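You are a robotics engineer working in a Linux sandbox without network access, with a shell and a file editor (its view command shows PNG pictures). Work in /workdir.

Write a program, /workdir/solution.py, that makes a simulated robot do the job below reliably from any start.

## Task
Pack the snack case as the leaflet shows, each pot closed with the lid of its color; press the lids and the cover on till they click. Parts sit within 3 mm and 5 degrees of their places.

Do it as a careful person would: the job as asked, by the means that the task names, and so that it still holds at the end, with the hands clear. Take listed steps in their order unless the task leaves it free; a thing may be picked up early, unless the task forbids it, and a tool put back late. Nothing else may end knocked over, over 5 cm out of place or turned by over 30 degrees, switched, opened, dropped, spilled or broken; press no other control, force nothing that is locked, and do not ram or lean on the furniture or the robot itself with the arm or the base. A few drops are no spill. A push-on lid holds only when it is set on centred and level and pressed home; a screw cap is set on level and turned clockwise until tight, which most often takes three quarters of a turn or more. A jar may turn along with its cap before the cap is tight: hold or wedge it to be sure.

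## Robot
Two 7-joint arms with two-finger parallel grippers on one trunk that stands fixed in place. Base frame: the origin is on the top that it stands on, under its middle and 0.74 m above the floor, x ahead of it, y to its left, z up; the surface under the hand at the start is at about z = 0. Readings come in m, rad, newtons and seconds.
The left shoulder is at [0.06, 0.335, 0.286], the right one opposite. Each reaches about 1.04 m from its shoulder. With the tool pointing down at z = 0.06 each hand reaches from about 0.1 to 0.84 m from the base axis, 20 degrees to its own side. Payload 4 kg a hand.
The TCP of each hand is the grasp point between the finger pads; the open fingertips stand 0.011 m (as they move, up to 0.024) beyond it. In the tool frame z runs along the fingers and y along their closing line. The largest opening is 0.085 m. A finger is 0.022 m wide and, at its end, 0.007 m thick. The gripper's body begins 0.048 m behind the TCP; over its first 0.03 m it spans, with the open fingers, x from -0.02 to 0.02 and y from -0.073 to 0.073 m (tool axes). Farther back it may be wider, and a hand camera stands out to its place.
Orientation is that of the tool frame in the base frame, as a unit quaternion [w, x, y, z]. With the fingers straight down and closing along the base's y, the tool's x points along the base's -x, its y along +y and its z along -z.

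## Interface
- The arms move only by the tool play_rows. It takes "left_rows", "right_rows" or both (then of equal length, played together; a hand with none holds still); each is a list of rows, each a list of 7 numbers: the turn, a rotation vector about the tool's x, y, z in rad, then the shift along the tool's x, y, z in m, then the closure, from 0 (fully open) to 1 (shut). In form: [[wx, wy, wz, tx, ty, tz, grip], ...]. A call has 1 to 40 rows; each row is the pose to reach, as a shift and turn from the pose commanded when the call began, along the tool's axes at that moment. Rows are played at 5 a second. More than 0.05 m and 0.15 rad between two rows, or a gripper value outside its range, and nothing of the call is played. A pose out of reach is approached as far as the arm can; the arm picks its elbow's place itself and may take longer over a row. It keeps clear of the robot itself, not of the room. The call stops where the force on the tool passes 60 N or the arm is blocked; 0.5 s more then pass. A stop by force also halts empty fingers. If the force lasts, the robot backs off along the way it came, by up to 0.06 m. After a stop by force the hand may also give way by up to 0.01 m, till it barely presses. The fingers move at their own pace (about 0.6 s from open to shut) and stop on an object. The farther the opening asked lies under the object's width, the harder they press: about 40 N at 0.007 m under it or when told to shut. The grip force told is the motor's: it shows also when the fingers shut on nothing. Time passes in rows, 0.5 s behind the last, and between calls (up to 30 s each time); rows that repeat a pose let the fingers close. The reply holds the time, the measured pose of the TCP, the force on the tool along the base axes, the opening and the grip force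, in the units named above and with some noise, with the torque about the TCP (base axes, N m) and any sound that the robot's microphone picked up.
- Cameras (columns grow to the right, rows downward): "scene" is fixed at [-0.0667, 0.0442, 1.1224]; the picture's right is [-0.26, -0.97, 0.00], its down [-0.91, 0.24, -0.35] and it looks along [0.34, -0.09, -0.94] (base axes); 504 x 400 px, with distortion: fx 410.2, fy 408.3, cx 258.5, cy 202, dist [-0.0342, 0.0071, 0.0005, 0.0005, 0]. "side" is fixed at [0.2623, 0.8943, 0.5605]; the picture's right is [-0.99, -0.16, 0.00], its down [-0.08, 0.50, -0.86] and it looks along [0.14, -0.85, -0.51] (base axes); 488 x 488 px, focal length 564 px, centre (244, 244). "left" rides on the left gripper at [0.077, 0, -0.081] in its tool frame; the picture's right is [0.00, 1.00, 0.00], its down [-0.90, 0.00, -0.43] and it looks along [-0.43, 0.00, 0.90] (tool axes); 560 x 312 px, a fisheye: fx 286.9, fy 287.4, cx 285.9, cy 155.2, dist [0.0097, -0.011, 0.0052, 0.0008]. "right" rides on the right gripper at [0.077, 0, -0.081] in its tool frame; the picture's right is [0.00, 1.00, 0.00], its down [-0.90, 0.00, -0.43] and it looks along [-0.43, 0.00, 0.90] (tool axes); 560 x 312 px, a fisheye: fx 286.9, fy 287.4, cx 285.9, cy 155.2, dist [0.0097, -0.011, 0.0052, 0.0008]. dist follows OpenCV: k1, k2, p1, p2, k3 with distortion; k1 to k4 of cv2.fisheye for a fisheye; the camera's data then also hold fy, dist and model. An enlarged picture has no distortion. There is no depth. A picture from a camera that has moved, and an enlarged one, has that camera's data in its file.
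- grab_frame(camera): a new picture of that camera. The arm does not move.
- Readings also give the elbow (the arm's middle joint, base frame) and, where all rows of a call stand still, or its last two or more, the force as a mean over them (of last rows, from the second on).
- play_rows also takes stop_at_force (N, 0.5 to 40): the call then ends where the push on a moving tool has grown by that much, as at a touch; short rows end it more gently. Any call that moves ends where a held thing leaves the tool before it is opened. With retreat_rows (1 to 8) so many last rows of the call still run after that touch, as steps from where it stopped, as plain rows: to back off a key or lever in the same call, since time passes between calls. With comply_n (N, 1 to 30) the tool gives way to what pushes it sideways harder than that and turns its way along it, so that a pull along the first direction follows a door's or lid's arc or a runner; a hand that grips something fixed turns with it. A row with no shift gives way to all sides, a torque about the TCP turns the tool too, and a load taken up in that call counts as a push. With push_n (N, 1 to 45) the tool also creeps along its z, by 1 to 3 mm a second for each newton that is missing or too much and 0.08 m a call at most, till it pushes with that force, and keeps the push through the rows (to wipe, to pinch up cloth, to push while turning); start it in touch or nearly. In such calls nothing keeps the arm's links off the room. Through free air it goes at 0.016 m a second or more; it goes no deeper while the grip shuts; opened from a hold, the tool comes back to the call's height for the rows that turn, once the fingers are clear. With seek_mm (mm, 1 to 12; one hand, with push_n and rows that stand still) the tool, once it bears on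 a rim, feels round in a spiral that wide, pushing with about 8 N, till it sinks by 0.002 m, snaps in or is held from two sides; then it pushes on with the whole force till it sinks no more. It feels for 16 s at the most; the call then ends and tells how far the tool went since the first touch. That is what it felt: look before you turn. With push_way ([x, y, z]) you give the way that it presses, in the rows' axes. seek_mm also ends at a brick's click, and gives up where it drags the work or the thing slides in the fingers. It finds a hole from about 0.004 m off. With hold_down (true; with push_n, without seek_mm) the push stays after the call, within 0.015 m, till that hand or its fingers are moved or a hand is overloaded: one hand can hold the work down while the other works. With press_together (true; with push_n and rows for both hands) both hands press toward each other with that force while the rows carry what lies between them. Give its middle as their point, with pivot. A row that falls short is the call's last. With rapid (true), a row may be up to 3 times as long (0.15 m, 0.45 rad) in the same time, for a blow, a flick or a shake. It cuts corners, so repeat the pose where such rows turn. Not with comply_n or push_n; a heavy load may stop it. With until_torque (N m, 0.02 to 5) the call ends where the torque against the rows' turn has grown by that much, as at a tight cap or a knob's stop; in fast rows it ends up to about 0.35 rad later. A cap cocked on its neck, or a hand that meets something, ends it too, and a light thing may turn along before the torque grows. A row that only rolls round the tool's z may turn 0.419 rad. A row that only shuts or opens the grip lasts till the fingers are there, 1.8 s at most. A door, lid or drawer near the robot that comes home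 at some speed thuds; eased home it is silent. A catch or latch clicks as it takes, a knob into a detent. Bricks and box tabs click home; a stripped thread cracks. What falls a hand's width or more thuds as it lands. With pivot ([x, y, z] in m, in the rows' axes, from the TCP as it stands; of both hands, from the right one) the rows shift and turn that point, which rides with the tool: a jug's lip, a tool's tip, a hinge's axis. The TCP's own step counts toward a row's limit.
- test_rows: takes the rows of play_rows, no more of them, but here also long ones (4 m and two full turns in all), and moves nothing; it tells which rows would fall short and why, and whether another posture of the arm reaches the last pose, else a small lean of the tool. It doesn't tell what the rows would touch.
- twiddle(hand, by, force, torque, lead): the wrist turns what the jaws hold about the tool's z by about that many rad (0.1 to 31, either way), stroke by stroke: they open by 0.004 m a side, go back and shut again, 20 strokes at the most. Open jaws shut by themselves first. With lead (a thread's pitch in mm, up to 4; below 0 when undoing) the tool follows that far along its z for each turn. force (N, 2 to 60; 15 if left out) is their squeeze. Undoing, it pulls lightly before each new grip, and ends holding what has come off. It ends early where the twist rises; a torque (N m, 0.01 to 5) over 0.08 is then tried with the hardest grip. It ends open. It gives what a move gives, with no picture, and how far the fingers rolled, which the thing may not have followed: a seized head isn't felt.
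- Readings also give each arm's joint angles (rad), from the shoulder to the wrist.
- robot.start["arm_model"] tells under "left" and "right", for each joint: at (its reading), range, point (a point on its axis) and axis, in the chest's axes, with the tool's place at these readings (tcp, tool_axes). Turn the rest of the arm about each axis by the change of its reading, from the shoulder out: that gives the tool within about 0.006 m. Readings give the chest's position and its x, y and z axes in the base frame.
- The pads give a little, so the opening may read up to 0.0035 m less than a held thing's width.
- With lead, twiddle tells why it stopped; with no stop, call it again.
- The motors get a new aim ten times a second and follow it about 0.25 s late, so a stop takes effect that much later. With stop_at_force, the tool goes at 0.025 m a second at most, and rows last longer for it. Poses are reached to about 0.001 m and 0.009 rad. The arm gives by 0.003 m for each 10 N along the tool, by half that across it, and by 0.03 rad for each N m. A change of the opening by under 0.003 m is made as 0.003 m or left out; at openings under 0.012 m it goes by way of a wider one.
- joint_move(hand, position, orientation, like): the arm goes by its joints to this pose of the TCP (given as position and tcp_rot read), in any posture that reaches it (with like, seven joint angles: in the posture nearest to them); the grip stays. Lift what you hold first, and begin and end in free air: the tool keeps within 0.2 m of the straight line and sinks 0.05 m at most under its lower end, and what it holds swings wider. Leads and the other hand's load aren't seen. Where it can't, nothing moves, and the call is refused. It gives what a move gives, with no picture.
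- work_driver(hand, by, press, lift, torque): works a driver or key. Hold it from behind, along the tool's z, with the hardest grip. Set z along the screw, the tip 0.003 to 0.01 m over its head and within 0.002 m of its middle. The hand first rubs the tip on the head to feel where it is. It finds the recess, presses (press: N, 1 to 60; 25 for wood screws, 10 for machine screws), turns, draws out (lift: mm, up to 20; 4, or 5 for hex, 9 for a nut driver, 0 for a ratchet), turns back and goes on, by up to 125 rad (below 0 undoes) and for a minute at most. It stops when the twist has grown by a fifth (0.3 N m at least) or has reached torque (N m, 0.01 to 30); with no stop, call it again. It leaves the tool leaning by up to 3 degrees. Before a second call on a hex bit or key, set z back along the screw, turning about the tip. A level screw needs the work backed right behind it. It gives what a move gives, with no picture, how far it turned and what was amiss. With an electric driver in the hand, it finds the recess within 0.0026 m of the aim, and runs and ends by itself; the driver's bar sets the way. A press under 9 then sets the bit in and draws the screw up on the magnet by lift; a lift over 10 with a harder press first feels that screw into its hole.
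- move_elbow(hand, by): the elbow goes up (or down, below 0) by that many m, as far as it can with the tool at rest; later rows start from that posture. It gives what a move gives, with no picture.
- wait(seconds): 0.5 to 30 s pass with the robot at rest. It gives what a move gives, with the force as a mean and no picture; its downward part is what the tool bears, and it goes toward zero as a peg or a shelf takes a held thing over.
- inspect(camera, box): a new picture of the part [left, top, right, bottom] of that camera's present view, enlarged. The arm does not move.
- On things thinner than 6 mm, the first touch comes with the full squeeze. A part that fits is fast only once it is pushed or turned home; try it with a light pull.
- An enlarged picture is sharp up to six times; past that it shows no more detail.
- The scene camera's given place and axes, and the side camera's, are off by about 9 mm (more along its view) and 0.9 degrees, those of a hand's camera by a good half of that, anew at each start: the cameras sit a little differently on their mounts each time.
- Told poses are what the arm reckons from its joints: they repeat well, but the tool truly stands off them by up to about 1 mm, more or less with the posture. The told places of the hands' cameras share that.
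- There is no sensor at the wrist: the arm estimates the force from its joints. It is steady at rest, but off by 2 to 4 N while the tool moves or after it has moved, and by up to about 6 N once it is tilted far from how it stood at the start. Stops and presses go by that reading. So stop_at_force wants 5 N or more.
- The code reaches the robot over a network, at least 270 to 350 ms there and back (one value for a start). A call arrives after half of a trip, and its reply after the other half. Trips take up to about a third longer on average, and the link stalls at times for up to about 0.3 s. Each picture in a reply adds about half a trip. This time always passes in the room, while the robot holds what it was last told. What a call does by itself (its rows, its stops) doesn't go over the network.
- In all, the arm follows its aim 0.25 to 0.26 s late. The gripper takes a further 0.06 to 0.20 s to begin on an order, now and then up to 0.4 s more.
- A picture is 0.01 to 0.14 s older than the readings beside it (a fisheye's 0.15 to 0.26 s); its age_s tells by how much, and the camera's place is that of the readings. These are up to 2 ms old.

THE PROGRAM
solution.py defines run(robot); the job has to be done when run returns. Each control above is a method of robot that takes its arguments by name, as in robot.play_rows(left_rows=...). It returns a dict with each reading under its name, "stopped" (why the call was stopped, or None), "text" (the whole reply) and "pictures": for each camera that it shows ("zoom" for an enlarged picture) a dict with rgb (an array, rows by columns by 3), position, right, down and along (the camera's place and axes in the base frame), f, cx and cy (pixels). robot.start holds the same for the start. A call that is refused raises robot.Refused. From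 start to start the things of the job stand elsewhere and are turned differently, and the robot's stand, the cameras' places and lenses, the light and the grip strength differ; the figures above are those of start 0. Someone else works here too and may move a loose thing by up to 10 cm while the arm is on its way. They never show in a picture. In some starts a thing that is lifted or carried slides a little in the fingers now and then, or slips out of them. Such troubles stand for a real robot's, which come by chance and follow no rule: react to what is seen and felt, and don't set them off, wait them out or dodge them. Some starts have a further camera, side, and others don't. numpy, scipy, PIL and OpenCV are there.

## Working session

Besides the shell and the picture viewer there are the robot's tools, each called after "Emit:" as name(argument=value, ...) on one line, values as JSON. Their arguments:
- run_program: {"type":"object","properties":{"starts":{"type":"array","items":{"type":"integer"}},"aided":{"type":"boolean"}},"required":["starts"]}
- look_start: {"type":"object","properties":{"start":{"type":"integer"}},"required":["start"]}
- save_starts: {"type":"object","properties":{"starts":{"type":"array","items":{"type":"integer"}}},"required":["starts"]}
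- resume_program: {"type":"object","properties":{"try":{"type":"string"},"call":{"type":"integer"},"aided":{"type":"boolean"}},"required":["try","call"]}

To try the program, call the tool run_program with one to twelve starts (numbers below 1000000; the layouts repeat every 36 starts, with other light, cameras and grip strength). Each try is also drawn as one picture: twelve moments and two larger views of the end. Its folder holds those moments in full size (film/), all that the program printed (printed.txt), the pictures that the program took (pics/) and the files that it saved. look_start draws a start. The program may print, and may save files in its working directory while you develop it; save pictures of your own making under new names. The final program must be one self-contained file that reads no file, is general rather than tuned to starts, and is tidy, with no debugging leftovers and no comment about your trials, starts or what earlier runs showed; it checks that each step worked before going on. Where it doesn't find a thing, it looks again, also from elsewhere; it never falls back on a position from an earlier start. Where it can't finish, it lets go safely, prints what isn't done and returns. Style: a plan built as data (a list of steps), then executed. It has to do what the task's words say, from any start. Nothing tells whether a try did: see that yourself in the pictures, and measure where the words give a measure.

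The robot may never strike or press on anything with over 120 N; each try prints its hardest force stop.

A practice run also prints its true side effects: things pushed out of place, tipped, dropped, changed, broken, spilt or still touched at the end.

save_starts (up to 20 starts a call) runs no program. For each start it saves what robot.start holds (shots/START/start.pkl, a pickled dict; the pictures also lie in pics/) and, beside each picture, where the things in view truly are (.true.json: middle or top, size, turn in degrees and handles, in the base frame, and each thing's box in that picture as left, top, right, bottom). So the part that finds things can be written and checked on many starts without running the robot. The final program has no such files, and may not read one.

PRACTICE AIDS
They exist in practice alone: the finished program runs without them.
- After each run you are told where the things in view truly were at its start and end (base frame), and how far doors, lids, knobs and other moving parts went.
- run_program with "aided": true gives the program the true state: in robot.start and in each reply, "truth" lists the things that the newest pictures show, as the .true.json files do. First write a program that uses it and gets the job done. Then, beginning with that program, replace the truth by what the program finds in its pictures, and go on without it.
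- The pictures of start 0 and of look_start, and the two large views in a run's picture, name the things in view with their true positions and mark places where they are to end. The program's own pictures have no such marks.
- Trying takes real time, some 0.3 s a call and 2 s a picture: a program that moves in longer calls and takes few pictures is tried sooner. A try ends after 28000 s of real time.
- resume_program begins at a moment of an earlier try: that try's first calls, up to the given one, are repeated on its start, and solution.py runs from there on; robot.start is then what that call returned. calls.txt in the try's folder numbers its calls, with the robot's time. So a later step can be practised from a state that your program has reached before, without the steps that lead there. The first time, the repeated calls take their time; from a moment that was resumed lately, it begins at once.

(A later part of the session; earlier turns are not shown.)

```bash
cd /workdir; cat src/f_job.py
```

```text
# ---------------------------------------------------------------------------------
# Packing
# ---------------------------------------------------------------------------------

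TRIES = 12          # of one step
CLOSE = 0.002       # a thing is left this near to its seat
SLACK = 0.0006      # more than that, once it has been set right twice
PUSHES = (15, 25, 35, 45)
LAST_PUSH = 0.014   # the arm's give at some 50 N
SAG = 0.15          # an arm that presses down gives outward by this share of what it gives upward


def stray(thing, where, seat):
    """How far a thing's ends lie from where its seat has them: level, and in height."""
    ends = np.outer((-1, 1), (0 if is_round(thing) else thing.size[0] / 2, 0, 0))
    misses = min((apply(where, ends) - apply(seat, way) for way in (ends, ends[::-1])), key=np.linalg.norm)
    return np.linalg.norm(misses[:, :2], axis=1).max(), np.abs(misses[:, 2]).max()


def has_slid(thing, view, before, now):
    """Whether a held thing has surely moved; along its ray a camera judges less well."""
    middle = middle_of(thing, before)
    slide, ray = middle_of(thing, now) - middle, unit(middle - view.eye)
    return (np.linalg.norm(np.cross(slide, ray)) > 0.0012 or abs(slide @ ray) > 0.0045
            or tilt_of(inverse(before) @ now) > 0.07)


class Packer(Scene):
    """Carries out the steps of the plan."""

    def __init__(self, robot):
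        super().__init__(robot)
        self.closed = set()     # the lids and the cover that have clicked
        self.turn = np.eye(4)   # of the chosen seat from the step's own; None to set the load aside
        self.slack = 0.0
        self.tried = []         # tool poses at which a grasp has come to nothing

    def holder(self):
        return next((arm for arm in self.arms if arm.load), None)

    def seat(self, step):
        return self.world[step.support] @ upright(step.seat, step.turn)

    def in_effect(self, step):
        """A closed pot is known and handled by its lid."""
        lid = LIDS.get(step.thing.colour)
        if step.thing.kind == "pot" and lid in self.closed:
            return Step(lid, CASE, (*step.seat[:2], FLOOR + LID_SEAT))
        return step

    def sits(self, step):
        if step.thing not in self.world or step.support not in self.world:
            return False
        where = self.world[step.thing]
        level, height = stray(step.thing, where, self.seat(step))
        return level < CLOSE + (0.001 if step.clicks else self.slack) and height < 0.005 and is_upright(where)

    def is_done(self, step):
        return step.thing in self.closed if step.clicks else self.sits(self.in_effect(step))

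    def carry_out(self, step):
        """Work at a step till it is seen to be done, whatever state it is in."""
        troubles = []
        for attempt in range(TRIES):
            self.slack = SLACK * min(attempt / 2, 1)
            try:
                self.find_missing()
                self.advance(self.in_effect(step))
            except Setback as setback:
                print(f"{step.thing.name}: {setback}")
                self.regroup()
                if str(setback) in troubles and step.thing in SMALL_THINGS:
                    self.turn = None
                troubles.append(str(setback))
                if self.missing and troubles[-3:] == [str(setback)] * 3:
                    break
            if self.is_done(step):
                return
        raise Setback(f"the {step.thing.name} would not go into its place")

    def advance(self, step):
        if not self.holder() and not self.sits(step):
            self.take(step)
        if self.holder() and not can_stand(self.holder().grip):
            self.hand_over(self.holder(), step)
        if self.holder() and self.turn is None:
            self.set_aside(self.holder())
        elif self.holder():
            self.put(self.holder(), step)
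        if step.clicks and step.thing not in self.closed and self.sits(step):
            self.press(step)

    def regroup(self):
        """After a setback: note what has left the fingers, and raise the hands."""
        for arm in self.arms:
            if arm.load and not arm.holds():
                self.missing[arm.load] = arm.trail[0] @ arm.grip
                arm.load = None
            if arm.tool[2, 3] < 0.11 and not arm.glide(shifted(arm.tool, UP * (0.12 - arm.tool[2, 3]))):
                arm.glide(shifted(arm.tool, (0.04, 0, 0.04)), stop_at_force=8)     # away from the robot's body

    # Taking

    def seats(self, step):
        return equal_seats(step.thing, self.seat(step))

    def beneath(self, step):
        """The pot beside which the fingers have to pass when they hold its lid."""
        return [POTS[step.thing.colour]] if step.thing.kind == "lid" else []

    def choices(self, step):
        """The grasps to try, each with its gap: those that bring a thing to its seat come first."""
        thing, where = step.thing, self.world[step.thing]
        solids, small = self.solids(thing, *self.beneath(step)), thing in SMALL_THINGS
        aims = [self.seats(step), []][:1 + small] if is_upright(where) else [[]]
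        for seats, gap in itertools.product(aims, STYLES[thing.kind].gaps):
            fit_for_use = [grasp for grasp in grasps(thing, where, seats, solids, gap)
                           if not (small and seats and grasp.cost > AWKWARD)
                           and not any(same_pose(where @ inverse(grasp.grip), tool, 0.005, 0.3) for tool in self.tried)]
            for arm in sorted(self.arms, key=lambda arm: bool(fit_for_use) and arm.hand != fit_for_use[0].hand):
                yield from [(arm, grasp, gap) for grasp in fit_for_use if grasp.hand == arm.hand][:10]

    def adopt(self, grasp, step):
        self.turn = None if grasp.seat is None else inverse(self.seat(step)) @ grasp.seat

    def approach(self, step):
        """Choose a grasp, and bring its hand over the thing."""
        for arm, grasp, gap in self.choices(step):
            self.park(self.other(arm))
            arm.opening = width_in(step.thing, grasp.grip) + 2 * gap
            tool = self.world[step.thing] @ inverse(grasp.grip)
            path = arm.route(shifted(tool, UP * HOVER), self.obstacles(arm), then=[tool])
            if path:
                self.tried.append(tool)
                arm.follow(path)
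                self.tried.pop()
                self.adopt(grasp, step)
                return arm, grasp.grip
        self.nudge(step.thing)
        raise Setback("no hand could take it where it lay")

    def take(self, step):
        thing, planned = step.thing, self.world[step.thing]
        arm, grip = self.approach(step)
        self.measure(thing, arm.look(), 0.004 if thing.kind == "divider" else 0.012)
        if stray(thing, self.world[thing], planned)[0] > 0.007:
            raise Setback("it has shifted")
        tool = self.world[thing] @ inverse(grip)
        self.tried.append(tool)
        arm.play(paced([arm.tool, shifted(tool, UP * HOVER * 0.8), tool], 0.01, 0.1), stop_at_force=8)
        self.measure(thing, arm.look(), 0.004)
        off = (inverse(arm.tool) @ self.world[thing] - grip)[:3, 3]
        if np.linalg.norm(off) > 0.003 or not arm.clasp(thing, shifted(grip, off * (1, 0, 1))):
            arm.glide(shifted(tool, UP * HOVER))
            self.lose(thing)
        self.tried.pop()
        del self.world[thing]
        if self.turn is None and thing not in SMALL_THINGS and can_stand(arm.grip):
            for grasp in with_seats(arm.hand, thing, arm.grip[None], np.zeros(1), self.seats(step), self.solids()):
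                self.adopt(grasp, step)
        lift = UP * max(STYLES[thing.kind].carry - corners_of(thing, arm.held)[:, 2].min(), 0.03)
        under_post = clearance(arm.balls(), [arm.tool], ROBOT_SOLIDS[:3])[0] < 0.012
        self.move(arm, shifted(arm.tool, lift + 0.03 * under_post * unit(arm.held[:3, 3] * (1, 1, 0))))

    def nudge(self, thing):
        """Draw a thing under the shut fingertips to where there is more room for them."""
        middle = middle_of(thing, self.world[thing])
        goals = self.free_places(middle)[:1]
        if thing in self.contents() and thing in SMALL_THINGS:
            goals = apply(self.world[CASE], list(itertools.product((-COLUMN, 0, COLUMN), (-ROW, ROW), [0])))
        way = (min(goals, key=lambda goal: math.dist(goal, middle)) - middle) * (1, 1, 0)
        top = (*middle[:2], corners_of(thing, self.world[thing])[:, 2].max() + 0.004)
        angles = np.array(list(itertools.product(np.arange(12) * math.pi / 6, (0, 0.2, -0.2, 0.4, -0.4))))
        tools = np.array([tool_pose(top, *angle) @ pose(-UP * tip_reach(0)) for angle in angles])
        for arm in self.arms[::1 if middle[1] > 0 else -1]:
            self.park(self.other(arm))
            arm.opening = 0.0
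            if self.go_to_best(arm, tools, 4 * np.abs(angles[:, 1]), above=0.03) is not None:
                arm.glide(shifted(arm.tool, -UP * (0.036 + top[2] - middle[2])), 0.004, stop_at_force=6)
                goal = shifted(arm.tool, unit(way) * min(np.linalg.norm(way), 0.04))
                arm.play(paced([arm.tool, goal], 0.002, 0.1) + [goal], push_n=6)
                arm.glide(shifted(arm.tool, UP * HOVER))
                break
        self.tried = []
        self.doubt(thing)

    # Turning over

    def hand_over(self, giver, step):
        """Turn the load right way up by passing it to the other hand."""
        thing, taker = giver.load, self.other(giver)
        self.park(taker)
        taker.opening = grip_width(thing) + 2 * PASSING_GAP
        seats = [] if thing in SMALL_THINGS else self.seats(step)
        for grasp in receiving_grasps(giver, taker, seats, self.solids())[:3]:
            between = giver.grip @ inverse(grasp.grip)
            for tool in meetings(giver, taker, between, self.solids())[:2]:
                with self.swung(giver, [tool]) as there:
                    with self.swung(taker, [tool @ between @ BACK, tool @ between] if there else []) as met:
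                        if met and self.pass_load(giver, taker, grasp.grip):
                            self.adopt(grasp, step)
                            return

    @contextlib.contextmanager
    def swung(self, arm, tools):
        """Have a hand at the first of some poses at the meeting place for a while, if it can reach them all."""
        path = tools and arm.route(station(arm, tools[0]), self.obstacles(arm), then=tools)
        if not path:
            yield False
            return
        arm.follow(path)
        try:
            arm.follow(tools[:1])
            yield True
        finally:
            arm.play(paced([arm.tool, tools[0] @ BACK, station(arm, tools[0])], 0.02, 0.1))

    def pass_load(self, giver, taker, grip):
        thing = giver.load
        if not giver.holds():
            raise Setback("it has slipped out")
        blocks = [block for arm in self.arms for block in finger_blocks(arm.tool, arm.width)]
        sighting = fit(thing, [giver.look(), taker.look()], giver.held, (0.008, 0.001, 0.008, 0.05, 0.2, 0.03),
                       blocks, giver.tool[:3, :3])
        if sighting.score > SEEN:
            giver.grip = flattened(thing, inverse(giver.tool) @ sighting.where)
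        tool = giver.held @ inverse(grip)
        taker.glide(tool @ BACK)
        passed = taker.glide(tool, 0.005, stop_at_force=8) and taker.clasp(thing, grip)
        if passed:
            giver.release(PASSING_GAP)
            giver.glide(giver.tool @ BACK, 0.01)
        return passed

    # Putting

    def move(self, arm, goal, step=0.02, **options):
        """Go straight with a load; tells whether the tool got there."""
        arrived = arm.glide(goal, step, **options)
        if not arm.holds():
            raise Setback("it has slipped out")
        return arrived

    def let_go(self, arm, where):
        """Leave the load at a pose, and raise the hand."""
        self.world[arm.load] = where
        arm.release(STYLES[arm.load.kind].gaps[1])
        arm.glide(shifted(arm.tool, UP * HOVER))

    def set_aside(self, arm):
        """Set the load down where it can be taken with ease; upright, if the grip allows."""
        thing = arm.load
        self.park(self.other(arm))
        stance = np.eye(4) if can_stand(arm.grip) else tool_pose((0, 0, 0)) @ arm.grip
        corners = corners_of(thing, stance)
        stance = shifted(stance, (*-corners.mean(0)[:2], -corners[:, 2].min()))
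        tools = np.array([upright(spot, yaw) @ stance @ inverse(arm.grip)
                          for spot in self.free_places(arm.held[:3, 3]) for yaw in np.arange(12) * math.pi / 6])
        tool = self.go_to_best(arm, tools, np.arange(len(tools)) / len(tools), above=0.04)
        if tool is None:
            raise Setback("there is no room to set it down")
        self.move(arm, shifted(tool, -UP * 0.005), 0.004, stop_at_force=6)
        self.let_go(arm, tool @ arm.grip)
        self.doubt(thing)

    def over_seat(self, arm, step, height):
        """The tool pose that holds the load so high over its seat."""
        return shifted(self.seat(step) @ self.turn, UP * height) @ inverse(arm.grip)

    def post_watcher(self, arm):
        """Set the other hand's camera to see the load along the line on which the fingers close; or None."""
        def cost_of(tool):
            eye = (tool @ watcher.camera)[:3, 3]
            seen = in_sight(eye, outline(arm.load, arm.held, eye)[0], blocks).sum()
            return 3 * abs(math.cos(tool_angles(tool)[0] - tool_angles(arm.tool)[0])) if seen > 12 else math.inf

        watcher, blocks = self.other(arm), arm.blocks() + blocks_in(self.world)
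        return watcher if self.aim_camera(watcher, (*arm.held[:2, 3], 0.065), 0.32, -0.35, cost_of) else None

    def measure_load(self, arm, step, watcher, suspect=False):
        """Renew the grip and the seat from what the cameras show."""
        thing, held, view = arm.load, arm.held, arm.look()
        high = held[2, 3] > STYLES[thing.kind].carry - 0.01
        if high or watcher:
            self.measure_case(view, blocks_of(thing, held), needed=high)
        if high and step.support is not CASE:
            support = self.sight(step.support, view, 0.008, blocks_of(thing, held))
            if support.score > FOUND and support.points > 40:
                self.world[step.support] = support.where
        blocks, axes = blocks_in(self.world), arm.tool[:3, :3]
        if watcher:
            own = fit(thing, [view], held, (0, 0.001, 0, 0, 0, 0.006), blocks, axes)
            seen = self.watch(arm, watcher, own.where if own.score > SEEN else held)
            if seen is None:
                raise Setback("it does not show in the fingers")
            arm.grip = inverse(arm.tool) @ seen
            return
        own = refit(thing, view, held, (0.014, 0.002, 0.009, 0, 0.25, 0), blocks, axes)
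        own = own.where if own.score > SEEN else held
        if suspect or has_slid(thing, view, held, own):
            self.check_grip(arm, inverse(arm.tool) @ own)

    def check_grip(self, arm, likely):
        """Show the load to the other hand's camera; if that cannot see it, go by the likely grip."""
        rise = STYLES[arm.load.kind].carry - arm.held[2, 3]
        if rise > 0.01:
            self.move(arm, shifted(arm.tool, UP * rise))
        seen = self.watch(arm, self.post_watcher(arm), arm.held)
        grip = likely if seen is None else inverse(arm.tool) @ seen
        if not same_pose(grip, arm.grip, 0.0015, 0.06):
            arm.grip = grip

    def watch(self, arm, watcher, held):
        """Where the watcher sees the load, going by the case in the same view; or None."""
        if watcher is None:
            return None
        view = watcher.look(zoom=True)
        case = self.sight_case(view, arm.blocks() + blocks_of(arm.load, held), height_spread=0.001)
        if case is not None:
            view.camera = self.world[CASE] @ inverse(case) @ view.camera
        sighting = refit(arm.load, view, held, (0.014, 0, 0.014, 0, 0.28, 0),
                         arm.blocks() + blocks_in(self.world), arm.tool[:3, :3])
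        return sighting.where if sighting.score > SEEN and sighting.points > 15 else None

    def bring_over(self, arm, step):
        """Carry the load over its seat; turned another way if there is no path to the chosen one."""
        seat, solids = self.seat(step), self.solids(*self.beneath(step))
        turns = inverse(seat) @ np.array(self.seats(step))
        costs = ease(arm.hand, seat @ turns @ inverse(arm.grip), leaving_balls(step.thing), solids)
        for turn in [self.turn, *turns[np.argsort(costs)[:min(6, np.isfinite(costs).sum())]]]:
            self.turn = turn
            goal = self.over_seat(arm, step, STYLES[step.thing.kind].carry - seat[2, 3])
            path = arm.route(goal, self.obstacles(arm))
            if path:
                return arm.follow(path)
        self.park(self.other(arm))
        raise Setback("there is no clear way to its seat")

    def put(self, arm, step):
        thing, style = step.thing, STYLES[step.thing.kind]
        self.bring_over(arm, step)
        watcher = self.post_watcher(arm) if style.watched else None
        self.measure_load(arm, step, watcher)
        clicks = arm.clicks
        for _ in range(4):
            self.line_up(arm, step, watcher)
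            depth = 0.003 if thing.kind == "divider" else 0.0 if step.clicks else 0.0015
            self.move(arm, self.over_seat(arm, step, -depth), 0.003, stop_at_force=6)
            if arm.clicks > clicks or self.has_settled(arm, step):
                break
            self.move(arm, shifted(arm.tool, UP * max(0.004, self.seat(step)[2, 3] + style.clear - arm.held[2, 3])))
            self.measure_load(arm, step, watcher, suspect=True)
            if thing.kind == "divider" and abs(arm.held[2, 0]) > 0.015:    # the end that was caught is pushed up
                self.turn = self.turn @ pose((-math.copysign(0.0007, arm.held[2, 0]), 0, 0))
        else:
            if thing in SMALL_THINGS:
                self.turn = None
            raise Setback("it does not settle in its seat")
        height = self.seat(step)[2, 3] + LOOSE * step.clicks
        self.let_go(arm, upright((*arm.held[:2, 3], height), yaw_of(arm.held)))
        if step.clicks and arm.clicks > clicks:
            self.note_click(step)
        self.check(arm, step)

    def line_up(self, arm, step, watcher):
        """Bring the load to just over its seat."""
        style = STYLES[step.thing.kind]
        for _ in range(3):
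            height = max(arm.held[2, 3] - self.seat(step)[2, 3], style.clear)
            goal = self.over_seat(arm, step, style.clear)
            path = paced([arm.tool, self.over_seat(arm, step, height), goal], 0.005, 0.05)
            if not arm.play(path + [goal], stop_at_force=6):
                raise Setback("something is in its way")
            arm.settle(goal)
            if not (style.watched or step.clicks):
                return
            self.measure_load(arm, step, watcher)
            level, height = stray(step.thing, arm.held, self.seat(step) @ self.turn)
            if level < 0.0008 and abs(height - style.clear) < 0.0025:
                return

    def has_settled(self, arm, step):
        """Whether the load has come down all the way, and on its seat."""
        above = arm.held[2, 3] - self.seat(step)[2, 3] - LOOSE * step.clicks
        if step.thing.kind == "divider" and clearance(hand_balls(arm.width), [arm.tool], self.solids())[0] < 0.002:
            return above < 0.028    # the fingers are held up; it slides down its grooves once they open
        if STYLES[step.thing.kind].watched or above > 0.009:
            return above < 0.003
        level = upright((0, 0, 0), tool_angles(arm.tool)[0])[:3, :3]
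        sighting = refit(step.thing, arm.look(), shifted(arm.held, -UP * above), (0.014, 0.002, 0, 0, 0, 0),
                         blocks_in(self.world), level)
        if sighting.score < 0.8 * SEEN and sighting.points > 30:
            return False
        arm.grip = inverse(arm.tool) @ sighting.where
        if stray(step.thing, arm.held, self.seat(step))[0] > 0.0025:
            return False
        if not step.clicks:
            arm.settle(self.over_seat(arm, step, 0.0003))
        return True

    def check(self, arm, step):
        """See where a thing has come to rest."""
        thing, view = step.thing, arm.look()
        self.measure_case(view)
        if thing.kind == "divider":
            sighting = fit(thing, [view], self.seat(step), (0, 0.004, 0, 0, 0, 0.02), blocks_in(self.world, thing),
                           self.seat(step)[:3, :3])
            if sighting.score < SEEN or stray(thing, sighting.where, self.seat(step))[0] > 0.003:
                self.lose(thing)
            self.world[thing] = self.seat(step)
        else:
            self.measure(thing, view, 0.008 if thing is COVER else 0.015)

    # Pressing

    def press(self, step):
        """Press a lid or the cover home with the shut fingers."""
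        thing = step.thing
        arm = min(self.arms, key=lambda arm: distance(arm.tool, self.world[thing]))
        top = self.seat(step)[:3, 3] + UP * (thing.size[2] + tip_reach(0))
        top[:2] = self.world[thing][:2, 3]
        yaw, lean = tool_angles(arm.tool)
        tools = [tool_pose(top, yaw, way) for way in (0, lean / 2, lean)]
        tool = next((tool for tool in tools if posture(arm.hand, [tool])[0][0] > 0.003), tools[-1])
        arm.opening = 0.0
        arm.travel(shifted(tool, UP * 0.02), self.obstacles(arm))
        arm.glide(shifted(tool, UP * 0.002), 0.004, stop_at_force=6)
        clicks = arm.clicks
        way = unit(SAG * unit((SHOULDERS[arm.hand] - top) * (1, 1, 0)) - UP)
        for force in PUSHES:
            arm.play([arm.aim] * 5, push_n=force, push_way=(way @ arm.tool[:3, :3]).tolist())
            if arm.clicks > clicks:
                break
        else:
            arm.glide(shifted(arm.tool, way * LAST_PUSH), 0.002)
        arm.glide(shifted(arm.aim, -way * 0.04), 0.01)      # the same way back, so as not to drag the thing
        arm.opening = 0.06
        arm.glide(shifted(tool, UP * (HOVER - 0.02)))
        if arm.clicks > clicks:
            self.note_click(step)
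        self.check(arm, step)
        if arm.clicks == clicks:
            self.take(step)

    def note_click(self, step):
        self.closed.add(step.thing)
        self.world[step.thing] = upright((*self.world[step.thing][:2, 3], self.seat(step)[2, 3]),
                                         yaw_of(self.world[step.thing]))
        if step.support is not CASE:
            del self.world[step.support]

    # Beginning and end

    def review(self, steps):
        """Look at the packed case once more, closely at what seems amiss, and put that right."""
        view = self.look_over(self.world[CASE][:3, 3], lean=0.25)
        for thing in self.contents().keys() & SMALL_THINGS if view else ():
            self.measure_case(view, needed=False)
            sighting = self.sight(thing, view, 0.006)
            if sighting.score < SEEN or stray(thing, sighting.where, self.world[thing])[0] > 0.0025:
                with contextlib.suppress(Setback):
                    self.look_closely(thing)
        for step in steps:
            self.slack = SLACK
            if not self.is_done(step):
                self.carry_out(step)

    def look_closely(self, thing):
        view = self.look_over(self.world[thing][:3, 3], span=0.2, lean=0.2)
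        if view:
            self.measure_case(view, needed=False)
            self.measure(thing, view, 0.015)

    def clear_hands(self):
        """Set down what is still held, and bring both hands away."""
        self.regroup()
        with contextlib.suppress(Setback):
            if self.holder():
                self.set_aside(self.holder())
        arm = self.holder()
        if arm:
            arm.glide(shifted(arm.tool, -UP * arm.held[2, 3]), 0.004, stop_at_force=6)
            self.let_go(arm, arm.held)
        for arm in self.arms:
            with contextlib.suppress(Setback):
                self.park(arm)


def run(robot):
    packer = Packer(robot)
    done = 0
    try:
        packer.survey()
        for step in PLAN:
            if step.thing is COVER:
                packer.review(PLAN[:done])
            packer.carry_out(step)
            done += 1
    except (Setback, robot.Refused) as trouble:
        print(f"Stopped: {trouble}.")
    packer.clear_hands()
    for step in PLAN[done:]:
        print(f"Not done: the {step.thing.name} is not in its place.")
```

```bash
cd /workdir; cat src/a_base.py src/e_scene.py
```

```text
"""Pack the snack case as its leaflet shows.

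The plan is a list of steps.  For each step a part is found by its colours, measured
by fitting its outline in the hand cameras, gripped, measured again in the fingers,
set into its seat by feel, and checked in a last picture.

Poses are 4 x 4 matrices in the base frame.  A thing's origin is the middle of its
underside, with x along its long side.  Lengths are in metres, angles in radians.
"""
import contextlib
import functools
import itertools
import math
from dataclasses import dataclass

import cv2
import numpy as np
from scipy import linalg, ndimage
from scipy.spatial.transform import Rotation

# ---------------------------------------------------------------------------------
# The things and the plan
# ---------------------------------------------------------------------------------


@dataclass(frozen=True)
class Thing:
    name: str
    kind: str
    size: tuple
    colour: str
    rounding: float = 0.0   # of its edges


CASE = Thing("snack case", "case", (0.246, 0.166, 0.056), "teal", 0.001)
TRAYS = [Thing("snack tray", "tray", (0.28, 0.28, 0.012), "white", 0.002),
         Thing("divider tray", "tray", (0.28, 0.32, 0.012), "white", 0.002)]
RACK = Thing("rack", "rack", (0.14, 0.11, 0.025), "brown")
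LEAFLET = Thing("leaflet", "leaflet", (0.42, 0.153, 0.265), "white")
COVER = Thing("cover", "cover", (0.253, 0.173, 0.030), "teal", 0.003)
LONG_DIVIDER = Thing("long divider", "divider", (0.238, 0.003, 0.042), "orange")
SHORT_DIVIDERS = [Thing(f"{order} short divider", "divider", (0.158, 0.003, 0.042), "orange")
                  for order in ("first", "second")]
POTS = {colour: Thing(f"{colour} pot", "pot", (0.042, 0.042, 0.036), colour)
        for colour in ("blue", "yellow", "red")}
LIDS = {colour: Thing(f"{colour} lid", "lid", (0.049, 0.049, 0.011), colour) for colour in POTS}
OAT_BITE = Thing("oat bite pack", "pack", (0.054, 0.030, 0.020), "brown", 0.0025)
CRACKERS = Thing("cracker pack", "pack", (0.046, 0.042, 0.030), "cream", 0.0025)
RAISINS = Thing("raisin box", "pack", (0.050, 0.036, 0.022), "purple", 0.0006)
DIVIDERS = [LONG_DIVIDER, *SHORT_DIVIDERS]
SMALL_THINGS = [*POTS.values(), *LIDS.values(), OAT_BITE, CRACKERS, RAISINS]

WALL = 0.003
FLOOR = 0.006        # inside of the case
TRAY_FLOOR = 0.005
RACK_FLOOR = 0.009
CELL = 0.08         # from one short divider to the other
COLUMN, ROW = 0.0804, 0.0404    # from the middle of the case to the middles of the cells
LID_SEAT = 0.029     # underside of a closed lid over the underside of its pot
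COVER_SEAT = 0.048   # underside of the closed cover over the underside of the case
LOOSE = 0.002        # a lid or the cover lies this much higher before it clicks
HANDLE = (0.060, 0.016, 0.018)


@dataclass(frozen=True)
class Step:
    """Put a thing on its support: x runs to the robot's right, y away from the label."""
    thing: Thing
    support: Thing
    seat: tuple
    turn: float = 0.0
    clicks: bool = False


PLAN = [
    Step(LONG_DIVIDER, CASE, (0, 0, FLOOR)),
    Step(SHORT_DIVIDERS[0], CASE, (-CELL / 2, 0, FLOOR), math.pi / 2),
    Step(SHORT_DIVIDERS[1], CASE, (CELL / 2, 0, FLOOR), math.pi / 2),
    Step(POTS["blue"], CASE, (COLUMN, ROW, FLOOR)),
    Step(POTS["yellow"], CASE, (0, -ROW, FLOOR)),
    Step(POTS["red"], CASE, (-COLUMN, ROW, FLOOR)),
    Step(LIDS["blue"], POTS["blue"], (0, 0, LID_SEAT), clicks=True),
    Step(LIDS["yellow"], POTS["yellow"], (0, 0, LID_SEAT), clicks=True),
    Step(LIDS["red"], POTS["red"], (0, 0, LID_SEAT), clicks=True),
    Step(OAT_BITE, CASE, (COLUMN, -ROW, FLOOR)),
    Step(CRACKERS, CASE, (0, ROW, FLOOR)),
    Step(RAISINS, CASE, (-COLUMN, -ROW, FLOOR)),
    Step(COVER, CASE, (0, 0, COVER_SEAT), clicks=True),
]


class Setback(Exception):
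    """A move or a check went wrong; the step may be tried again."""


# ---------------------------------------------------------------------------------
# Poses
# ---------------------------------------------------------------------------------

UP = np.array([0.0, 0.0, 1.0])


def pose(position=(0, 0, 0), turn=(0, 0, 0)):
    """A pose from a position and a rotation vector."""
    matrix = np.eye(4)
    matrix[:3, :3] = cv2.Rodrigues(np.asarray(turn, float))[0]
    matrix[:3, 3] = position
    return matrix


def upright(position, yaw=0.0):
    return pose(position, (0, 0, yaw))


def tool_pose(position, yaw=0.0, lean=0.0):
    """Fingers down, the camera trailing the heading `yaw`; a lean over 0 raises the camera."""
    return upright(position, yaw) @ pose(turn=(0, math.pi + lean, 0))


def tool_angles(tool):
    """The yaw and lean of a tool pose."""
    return math.atan2(-tool[0, 1], tool[1, 1]), math.atan2(tool[2, 0], -tool[2, 2])


def shifted(matrix, shift):
    return pose(shift) @ matrix


def inverse(matrix):
    return np.linalg.inv(matrix)


def apply(matrix, points):
    """Points moved by a pose, or by each of a stack of poses."""
    return np.asarray(points) @ np.swapaxes(matrix[..., :3, :3], -1, -2) + matrix[..., None, :3, 3]


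def yaw_of(matrix):
    return math.atan2(matrix[1, 0], matrix[0, 0])


def tilt_of(matrix):
    return math.acos(np.clip(matrix[2, 2], -1, 1))


def is_upright(matrix):
    return tilt_of(matrix) < 0.01


def turn_of(matrix):
    return Rotation.from_matrix(matrix[:3, :3]).as_rotvec()


def wrap(angle, period=2 * math.pi):
    return (angle + period / 2) % period - period / 2


def distance(one, other):
    """The level distance between two poses."""
    return float(np.linalg.norm(one[:2, 3] - other[:2, 3]))


def same_pose(one, other, shift, turn):
    between = inverse(one) @ other
    return np.linalg.norm(between[:3, 3]) < shift and np.linalg.norm(turn_of(between)) < turn


def turn_between(one, other):
    """The shortest turn from one unit vector to another."""
    return unit(np.cross(one, other)) * math.acos(np.clip(np.dot(one, other), -1, 1))


def turned(matrix, turn, pivot):
    """A pose turned about a point, both given in its own frame."""
    return matrix @ pose(pivot, turn) @ pose(-np.asarray(pivot))


def unit(vectors):
    return vectors / np.maximum(np.linalg.norm(vectors, axis=-1, keepdims=True), 1e-12)


# ---------------------------------------------------------------------------------
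# Knowing where things are
# ---------------------------------------------------------------------------------

LOOKOUTS = [(0.36, 0.58), (0.43, 0.35), (0.38, 0.10)]     # of the left hand; the right one's are mirrored
SEARCH_SPOTS = [(x, side * y) for x, y in ((0.4, 0.0), (0.2, 0.15), (0.4, 0.3), (0.15, 0.45), (0.6, 0.4), (0.35, 0.6))
                for side in (1, -1)]
SEEN, FOUND, SURE = 0.18, 0.24, 0.31    # least scores of a thing: where it is expected, elsewhere, lying anyhow
SOLID = prism(radius=2.0, top=0.08)     # stands for all low things that are not found yet


class Scene:
    """The two arms, and where their cameras have seen the things."""

    def __init__(self, robot):
        self.arms = [Arm(robot, hand) for hand in SHOULDERS]
        self.world = {}
        self.missing = {}   # things that are gone, with the places where they were last

    def other(self, arm):
        return self.arms[arm is self.arms[0]]

    def solids(self, *but):
        return np.vstack([solids_of(thing, where) for thing, where in self.world.items() if thing not in but]
                         or [SOLID])

    def obstacles(self, arm):
        """All that an arm has to keep clear of on its way."""
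        return np.vstack([self.solids(), ROBOT_SOLIDS, SIDE_WALL, self.other(arm).solids()])

    def contents(self):
        """The things in and on the case, with their poses in its frame."""
        case = self.world[CASE]
        return {thing: inverse(case) @ where for thing, where in self.world.items()
                if thing.kind in STYLES and outside(CASE, case, where[None, :3, 3])[0] < 0}

    def move_case(self, where):
        self.world.update({thing: where @ place for thing, place in self.contents().items()})
        self.world[CASE] = where

    def park(self, arm):
        """Bring an arm out of the way; the other one goes first if it bars the way."""
        if distance(arm.tool, arm.rest) > 0.02:
            other = self.other(arm)
            if not other.load and not arm.route(arm.rest, self.obstacles(arm)):
                other.travel(other.rest, self.obstacles(other))
            arm.travel(arm.rest, self.obstacles(arm))

    def doubt(self, thing):
        """Have a thing looked for anew before the work goes on."""
        self.missing[thing] = self.world[thing] if thing is CASE else self.world.pop(thing)

    def lose(self, thing):
        self.doubt(thing)
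        raise Setback(f"the {thing.name} is not where it was")

    def go_to_best(self, arm, tools, costs, above=0.0):
        """Bring a hand to, or over, the easiest of some tool poses; returns that pose or None."""
        solids = self.obstacles(arm)
        costs = costs + ease(arm.hand, tools, hand_balls(max(arm.opening, arm.width)), solids)
        for tool in tools[np.argsort(costs)[:min(40, np.isfinite(costs).sum())]]:
            path = arm.route(shifted(tool, UP * above), solids, then=[tool])
            if path:
                arm.follow(path)
                return tool
        return None

    def aim_camera(self, arm, target, span, lean, cost_of):
        """Bring a hand's camera to look at a point from about `span` away; tells whether it got there."""
        sight = unit(arm.camera[:3, 2] - 0.1 * arm.camera[:3, 1])
        ways = np.array(list(itertools.product(np.arange(24) * math.pi / 12, np.arange(-3, 4) * 0.15, (1, 1.2))))
        tools = np.array([tool_pose(target, yaw, lean + off) @ pose(-arm.camera[:3, 3] - farther * span * sight)
                          for yaw, off, farther in ways])
        costs = np.linalg.norm(tools[:, :3, 3] - SHOULDERS[arm.hand], axis=1) + 2 * np.abs(ways[:, 1]) + ways[:, 2]
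        if not arm.load:
            arm.opening = FULL_OPENING
        return self.go_to_best(arm, tools, 2 * costs + [cost_of(tool) for tool in tools]) is not None

    def look_over(self, spot, span=0.3, lean=-0.05, shun=()):
        """A view on a place by the hand on its side, from none of the headings to shun; or None."""
        def cost_of(tool):
            return sum(4 * math.exp(-(wrap(tool_angles(tool)[0] - heading) / 0.8) ** 2) for heading in shun)

        for arm in self.arms[::1 if spot[1] > 0 else -1]:
            self.park(self.other(arm))
            if self.aim_camera(arm, (*spot[:2], 0.02), span, lean, cost_of):
                return arm.look()
        return None

    def survey(self):
        """Look the table over with both hands, calibrate their cameras and find all things."""
        self.park(self.arms[1])
        views = []
        for arm in self.arms:
            views += self.calibrated(arm, self.sweep(arm))
            self.park(arm)
        self.move_case(fit(CASE, views, self.world[CASE], (0.004, 0.004, 0, 0, 0, 0.02)).where)
        self.find_leaflet(views)
        for thing in DIVIDERS:
            self.find(thing, views)
        middle = np.mean([self.world[divider][:2, 3] for divider in DIVIDERS], axis=0)
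        self.world[RACK] = upright((*middle, 0), yaw_of(self.world[LONG_DIVIDER]))
        self.spot(TRAYS[1], views, np.linalg.norm(MAP[..., :2] - middle, axis=-1) < 0.14)
        self.spot(TRAYS[0], views)
        for thing in [COVER, *SMALL_THINGS]:
            self.find(thing, views)

    def sweep(self, arm):
        """Views of a hand's side of the table."""
        shots = []
        for x, y in LOOKOUTS:
            arm.travel(tool_pose((x, arm.side * y, 0.27), -arm.side * math.pi / 2), self.obstacles(arm))
            shots.append((arm.picture(), finger_blocks(arm.tool, arm.width)))
        arm.gains = white_balance([picture for picture, _ in shots])
        return [View(picture, arm.mount, arm.gains, blocks) for picture, blocks in shots]

    def calibrated(self, arm, views):
        """The views and more from around the case, with the camera's true seat worked out from them."""
        if CASE not in self.world:
            if not self.spot(CASE, views, least=0.05):
                self.search(CASE, SEARCH_SPOTS, views)
            self.find_leaflet(views)
        for spread in (0.08, 0.15, 0.3):
            around = self.circle_case(arm)
            self.spot(CASE, around, np.linalg.norm(MAP - self.world[CASE][:3, 3], axis=-1) < spread, least=0.02)
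            arm.mount, self.world[CASE] = calibrate(views + around, self.world[CASE])
            if fit(CASE, views + around, self.world[CASE], (0.001, 0.001, 0, 0, 0, 0)).score > 2 * FOUND:
                return views + around
        raise Setback(f"the {arm.hand} camera's views of the case do not agree")

    def circle_case(self, arm):
        """Views of the case from over its middle, a quarter turn apart."""
        middle, views = self.world[CASE][:3, 3], []
        heading = math.atan2(*(middle - SHOULDERS[arm.hand])[1::-1])
        tools = [tool_pose(middle + 0.14 * UP, heading + (quarter + 0.5) * math.pi / 2) for quarter in range(4)]
        for index in np.argsort(posture(arm.hand, tools)[1])[::-1 if arm.twist > math.pi else 1]:
            path = arm.route(tools[index], self.obstacles(arm))
            if path:
                arm.follow(path)
                views.append(arm.look())
        return views

    def find_leaflet(self, views):
        """The leaflet stands behind the case and faces the robot."""
        blocks = blocks_in(self.world, LEAFLET)
        where = upright(self.world[CASE][:3, 3] + (0.26, 0, 0), -math.pi / 2)
        for spread in (0.06, 0.015):
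            where = fit(LEAFLET, views, where, (spread, spread, 0, 0, 0, spread), blocks).where
        self.world[LEAFLET] = where

    def spot(self, thing, views, area=True, least=FOUND):
        """Note the place of an upright thing if the views show it; of a loose part, two of them have to."""
        moved_along = self.contents() if thing is CASE and CASE in self.world else ()
        others = {other: where for other, where in self.world.items() if other not in moved_along}
        found = [one.where for one in candidates(thing, views, others, area) if one.score > least and one.points > 30]
        if not found or (thing.kind in STYLES and
                         sum(view.share_of(thing, found[0], blocks_in(others, thing)) > 0.6 for view in views) < 2):
            return False
        if thing is CASE and CASE in self.world:
            self.move_case(found[0])
        self.world[thing] = found[0]
        return True

    def find(self, thing, views):
        """Find a thing that has not been touched; where the views leave a doubt, look again."""
        if not self.spot(thing, views):
            likeliest = [sighting.where[:2, 3] for sighting in candidates(thing, views, self.world)[:1]]
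            self.search(thing, likeliest + SEARCH_SPOTS, views)

    def has_room(self, thing, where):
        """Whether a thing can lie at a pose without being sunk in the table or in something else."""
        core = np.array([[*middle_of(thing, where), min(thing.size) / 2 - 0.004]])
        if thing is COVER and tilt_of(where) > 0.5:
            return False
        return core[0, 2] > core[0, 3] and clearance(core, [np.eye(4)], self.solids(thing))[0] > 0

    def views_around(self, thing, where):
        """Views on a place from three sides; on a divider not from its ends."""
        views, headings = [], [yaw_of(where), yaw_of(where) + math.pi] if thing.kind == "divider" else []
        for _ in range(3):
            view = self.look_over(where[:3, 3], 0.3 if thing is CASE else 0.22, shun=headings)
            if view:
                views.append(view)
                headings.append(math.atan2(*(where[:3, 3] - view.eye)[1::-1]))
        return views

    def make_out(self, thing, views, near, expected):
        """The pose in which the views show a thing near a place, or None; most likely it stands upright."""
        area = np.linalg.norm(MAP[..., :2] - near[:2, 3], axis=-1) < 0.13
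        hints = candidates(thing, views, self.world, area)[:2]
        groups = [[]] if hints else []
        if thing in self.missing:
            groups += [[patch.where] for patch in colour_spots(thing, views, self.world, area)[:3]]
        if expected:
            groups.append([shifted(near, (x, y, 0)) for x, y in itertools.product((0, -0.025, 0.025), repeat=2)])
        best = Sighting(None, SURE, 0)
        for spots in groups:
            gaps = gaps_between(np.zeros((1, 4)), spots or [near], self.solids()).min(1)
            heights = np.arange(0.005, min(self.solids()[gaps < thing.size[0] / 2, 6].max(initial=0.006), 0.06), 0.02)
            sighting = lying_anyhow(thing, views, self.world, spots, heights, hints)
            if sighting.score > best.score and self.has_room(thing, sighting.where):
                best = sighting
                if best.score > SURE * (1.15 if is_upright(best.where) else 1.5):
                    break
        return best.where

    def examine(self, thing, where, expected):
        """Look closely at a place, and note how a thing lies there; tells whether it does."""
        for _ in range(2):
            views = self.views_around(thing, where)
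            if thing is CASE or len(views) < 2:
                return self.spot(thing, views)
            self.measure_case(views[0], needed=False)
            looked_at, where = where, self.make_out(thing, views, where, expected)
            if where is None:
                return False
            if distance(where, looked_at) < 0.05:
                break
        self.world[thing] = where
        return True

    def search(self, thing, spots, views=()):
        """Look at one spot after the other, and examine ever fainter patches of a thing's colour, till it is found."""
        examined = []
        for spot, least in zip(spots, np.linspace(0.25, 0, len(spots))):
            views = [*views, *filter(None, [self.look_over(np.array(spot))])]
            if thing not in self.missing and self.spot(thing, views):
                return
            others = {other: where for other, where in self.world.items() if other is not thing}
            for patch in colour_spots(thing, views, others, True)[:3]:
                if patch.score > least and all(distance(patch.where, other) > 0.05 for other in examined):
                    examined.append(patch.where)
                    if self.examine(thing, patch.where, expected=False):
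                        return
        raise Setback(f"the {thing.name} is nowhere to be seen")

    def find_missing(self):
        for thing, last in list(self.missing.items()):
            if not self.examine(thing, last, expected=True):
                self.search(thing, [last[:2, 3], *sorted(SEARCH_SPOTS, key=lambda spot: math.dist(spot, last[:2, 3]))])
            del self.missing[thing]

    def free_places(self, near):
        """Places on the table or the snack tray with room around them, the nearest first."""
        spots = MAP[::6, ::6].reshape(-1, 3)
        spots = spots[(np.abs(spots[:, 0] - 0.4) < 0.13) & (np.abs(spots[:, 1]) < 0.6)]
        room = clearance(np.zeros((1, 4)), [pose(spot) for spot in spots], self.solids())
        for thing in self.world.keys() & (CASE, TRAYS[1]):
            room = np.minimum(room, outside(thing, self.world[thing], spots))
        costs = np.linalg.norm(spots - near, axis=1) + 30 * np.maximum(0.07 - room, 0)
        return [spot + UP * floor_at(self.world, spot) for spot in spots[np.argsort(costs)[:40]]]

    def sight(self, thing, view, reach, blocks=(), turning=1.0):
        """Fit a thing near its known pose."""
        where = self.world[thing]
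        turn = 0 if is_round(thing) and is_upright(where) else turning * min(0.3, 2 * reach / thing.size[0])
        return refit(thing, view, where, (reach, reach, 0, 0, 0, turn), [*blocks_in(self.world, thing), *blocks])

    def measure(self, thing, view, reach):
        """Renew the pose of a thing that has to be in view."""
        sighting = self.sight(thing, view, reach, turning=0.2 if thing is COVER and reach < 0.01 else 1.0)
        if sighting.score < SEEN:
            self.lose(thing)
        self.world[thing] = sighting.where

    def sight_case(self, view, blocks=(), height_spread=0.0):
        """Where a view shows the case, going also by the dividers in it; or None."""
        riders = [(thing, place) for thing, place in self.contents().items() if thing.kind == "divider"]
        sighting = refit(CASE, view, self.world[CASE], (0.012, 0.012, height_spread, 0, 0, 0.06),
                         [*blocks_in(self.world), *blocks], riders=riders)
        return sighting.where if sighting.score > FOUND and sighting.points > 50 else None

    def measure_case(self, view, blocks=(), needed=True):
        where = self.sight_case(view, blocks)
        if where is not None:
            self.move_case(where)
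        elif needed:
            self.lose(CASE)
```

```bash
cd /workdir; for r in 54 66 69 71 72 75 78 83; do echo "=== $r"; grep -E '^[a-z].*: |!! (DROP|set_aside|search|nudge|hand_over|look_closely|no )|examine|Stopped|pass_load' runs/030_start$r/out.txt | cut -c1-170 | tail -22; done
```

```text
=== 54
  [460] examine !! yellow lid True [ 0.344 -0.157  0.031] e(0.9,-0.2,1.0,0.0) tilt 90/90 
[460] 924s !! nudge
yellow lid: no hand could take it where it lay
  [474] examine !! yellow lid False  
[474] 970s !! search yellow lid
  [489] examine !! yellow lid False  
  [540] examine !! yellow lid False  
  [550] examine !! yellow lid False  
yellow lid: the yellow lid is nowhere to be seen
  [568] examine !! yellow lid False  
[568] 1201s !! search yellow lid
  [583] examine !! yellow lid False  
  [634] examine !! yellow lid False  
  [643] examine !! yellow lid False  
yellow lid: the yellow lid is nowhere to be seen
  [661] examine !! yellow lid False  
[661] 1435s !! search yellow lid
  [676] examine !! yellow lid False  
  [727] examine !! yellow lid False  
  [736] examine !! yellow lid False  
yellow lid: the yellow lid is nowhere to be seen
Stopped: the yellow lid would not go into its place.
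=== 66
!! DROP blue lid row 18/23 [ 0.408 -0.16   0.118]
blue lid: the left arm was held up on its way
  [239] examine !! blue lid True [ 0.377 -0.15   0.048] e(-0.4,-0.4,0.1,0.0) tilt 0/3 
!! DROP cover row 13/15 [ 0.369 -0.084  0.128]
cover: the right arm was held up on its way
  [427] examine !! cover True [ 0.377 -0.111  0.054] e(-0.7,-0.4,-0.6,0.2) tilt 6/4 
cover: it does not show in the fingers
cover: it does not show in the fingers
cover: it does not show in the fingers
cover: it does not show in the fingers
cover: it does not show in the fingers
cover: it does not show in the fingers
cover: it does not show in the fingers
cover: it does not show in the fingers
cover: it does not show in the fingers
cover: it does not show in the fingers
cover: it does not show in the fingers
Stopped: the cover would not go into its place.
[503] 937s !! set_aside
=== 69
[51] 92s !! search second short divider
!! DROP first short divider row 14/18 [ 0.349 -0.007  0.139]
first short divider: the left arm was held up on its way
  [113] examine !! first short divider True [ 0.31  -0.004  0.036] e(-0.0,0.3,1.0,0.5) tilt 48/48 
first short divider: the first short divider is not where it was
  [136] examine !! first short divider True [ 0.31  -0.004  0.036] e(-0.3,0.3,1.0,0.6) tilt 48/48 
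first short divider: the first short divider is not where it was
  [159] examine !! first short divider True [ 0.31  -0.004  0.036] e(-0.2,0.3,1.1,0.6) tilt 48/48 
first short divider: the first short divider is not where it was
Stopped: the first short divider would not go into its place.
=== 71
!! DROP blue pot row 14/19 [ 0.391 -0.142  0.11 ]
blue pot: the right arm was held up on its way
  [161] examine !! blue pot True [ 0.358 -0.084  0.024] e(0.5,-0.5,-0.5,0.0) tilt 86/87 
[161] 322s !! nudge
blue pot: no hand could take it where it lay
  [184] examine !! blue pot True [ 0.374 -0.088  0.025] e(-0.1,0.3,0.0,0.0) tilt 87/87 
[184] 438s !! nudge
blue pot: no hand could take it where it lay
  [198] examine !! blue pot True [ 0.375 -0.089  0.025] e(0.3,-0.1,0.3,0.0) tilt 86/87 
[198] 473s !! nudge
blue pot: no hand could take it where it lay
Stopped: the blue pot would not go into its place.
=== 72
  [443] examine !! blue pot True [0.459 0.489 0.033] !!e(0.2,0.3,-2.9,0.0) tilt 173/180 
[450] 1079s !! hand_over left tilt 0.11
  [463] pass_load True widths 0.0543 0.0376 po28/151
[465] 1123s !! set_aside
  [482] examine !! blue pot True [ 0.4   -0.591  0.039] !!e(-0.3,-0.8,2.8,0.0) tilt 177/0 
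[489] 1178s !! hand_over right tilt 0.05
  [506] pass_load True widths 0.0543 0.0369 po29/152
[508] 1234s !! set_aside
  [524] examine !! blue pot True [0.46  0.49  0.033] !!e(0.0,0.2,-3.4,0.0) tilt 175/180 
[531] 1281s !! hand_over left tilt 0.08
  [544] pass_load True widths 0.054 0.0395 po30/139
[546] 1329s !! set_aside
  [563] examine !! blue pot True [ 0.402 -0.589  0.038] e(-0.7,-1.0,2.1,0.0) tilt 175/0 
[570] 1383s !! hand_over right tilt 0.08
  [583] pass_load True widths 0.0543 0.0365 po28/146
[585] 1428s !! set_aside
  [601] examine !! blue pot True [0.46  0.491 0.032] !!e(-0.6,0.2,-3.7,0.0) tilt 172/180 
[608] 1495s !! hand_over left tilt 0.14
  [621] pass_load True widths 0.0543 0.0412 po25/149
[623] 1538s !! set_aside
blue pot: it has slipped out
Stopped: the blue pot would not go into its place.
=== 75
!! DROP second short divider row 8/18 [ 0.345 -0.174  0.138]
second short divider: the left arm was held up on its way
  [156] examine !! second short divider True [ 0.307 -0.232  0.021] e(0.2,0.8,-0.3,-0.5) tilt 85/86 
[166] 323s !! hand_over left tilt 1.57
  [179] pass_load True widths 0.0536 0.0036 di61/134
red pot: the red pot is not where it was
  [270] examine !! red pot True [0.398 0.305 0.005] e(0.0,-0.1,0.0,0.0) tilt 0/0 
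!! DROP blue lid row 3/31 [0.357 0.131 0.119]
blue lid: the right arm was held up on its way
  [317] examine !! blue lid True [0.344 0.158 0.005] e(-0.0,0.3,-0.5,0.0) tilt 0/0 
!! DROP yellow lid row 12/18 [0.325 0.014 0.124]
yellow lid: the right arm was held up on its way
  [385] examine !! yellow lid True [0.328 0.036 0.018] e(-0.9,0.4,0.6,0.0) tilt 179/180 
[385] 780s !! nudge
yellow lid: no hand could take it where it lay
  [400] examine !! yellow lid True [0.315 0.039 0.018] e(-0.2,-0.0,0.8,0.0) tilt 180/180 
[400] 841s !! nudge
yellow lid: no hand could take it where it lay
  [421] examine !! yellow lid True [0.315 0.04  0.018] e(-0.1,-0.1,0.7,0.0) tilt 179/180 
[421] 914s !! nudge
yellow lid: no hand could take it where it lay
Stopped: the yellow lid would not go into its place.
=== 78
[51] 89s !! search yellow pot
[54] 103s !! search oat bite pack
first short divider: it has slipped out
  [104] examine !! first short divider True [ 0.226 -0.306  0.009] e(0.7,0.5,0.0,-0.1) tilt 0/1 
!! DROP blue lid row 18/20 [ 0.387 -0.099  0.116]
blue lid: the left arm was held up on its way
  [263] examine !! blue lid True [ 0.368 -0.087  0.031] e(0.6,0.7,1.5,0.0) tilt 84/83 
[263] 510s !! nudge
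blue lid: no hand could take it where it lay
  [277] examine !! blue lid False  
[277] 562s !! search blue lid
  [301] examine !! blue lid False  
blue lid: the blue lid is nowhere to be seen
  [346] examine !! blue lid False  
[346] 740s !! search blue lid
  [367] examine !! blue lid False  
blue lid: the blue lid is nowhere to be seen
  [415] examine !! blue lid False  
[415] 918s !! search blue lid
  [439] examine !! blue lid False  
blue lid: the blue lid is nowhere to be seen
Stopped: the blue lid would not go into its place.
=== 83
!! DROP long divider row 8/15 [ 0.342 -0.119  0.138]
long divider: the left arm was held up on its way
long divider: it does not show in the fingers
long divider: it does not show in the fingers
long divider: it does not show in the fingers
long divider: it does not show in the fingers
long divider: it does not show in the fingers
long divider: it does not show in the fingers
long divider: it does not show in the fingers
long divider: it does not show in the fingers
long divider: it does not show in the fingers
long divider: it does not show in the fingers
long divider: it does not show in the fingers
Stopped: the long divider would not go into its place.
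[127] 212s !! set_aside
```

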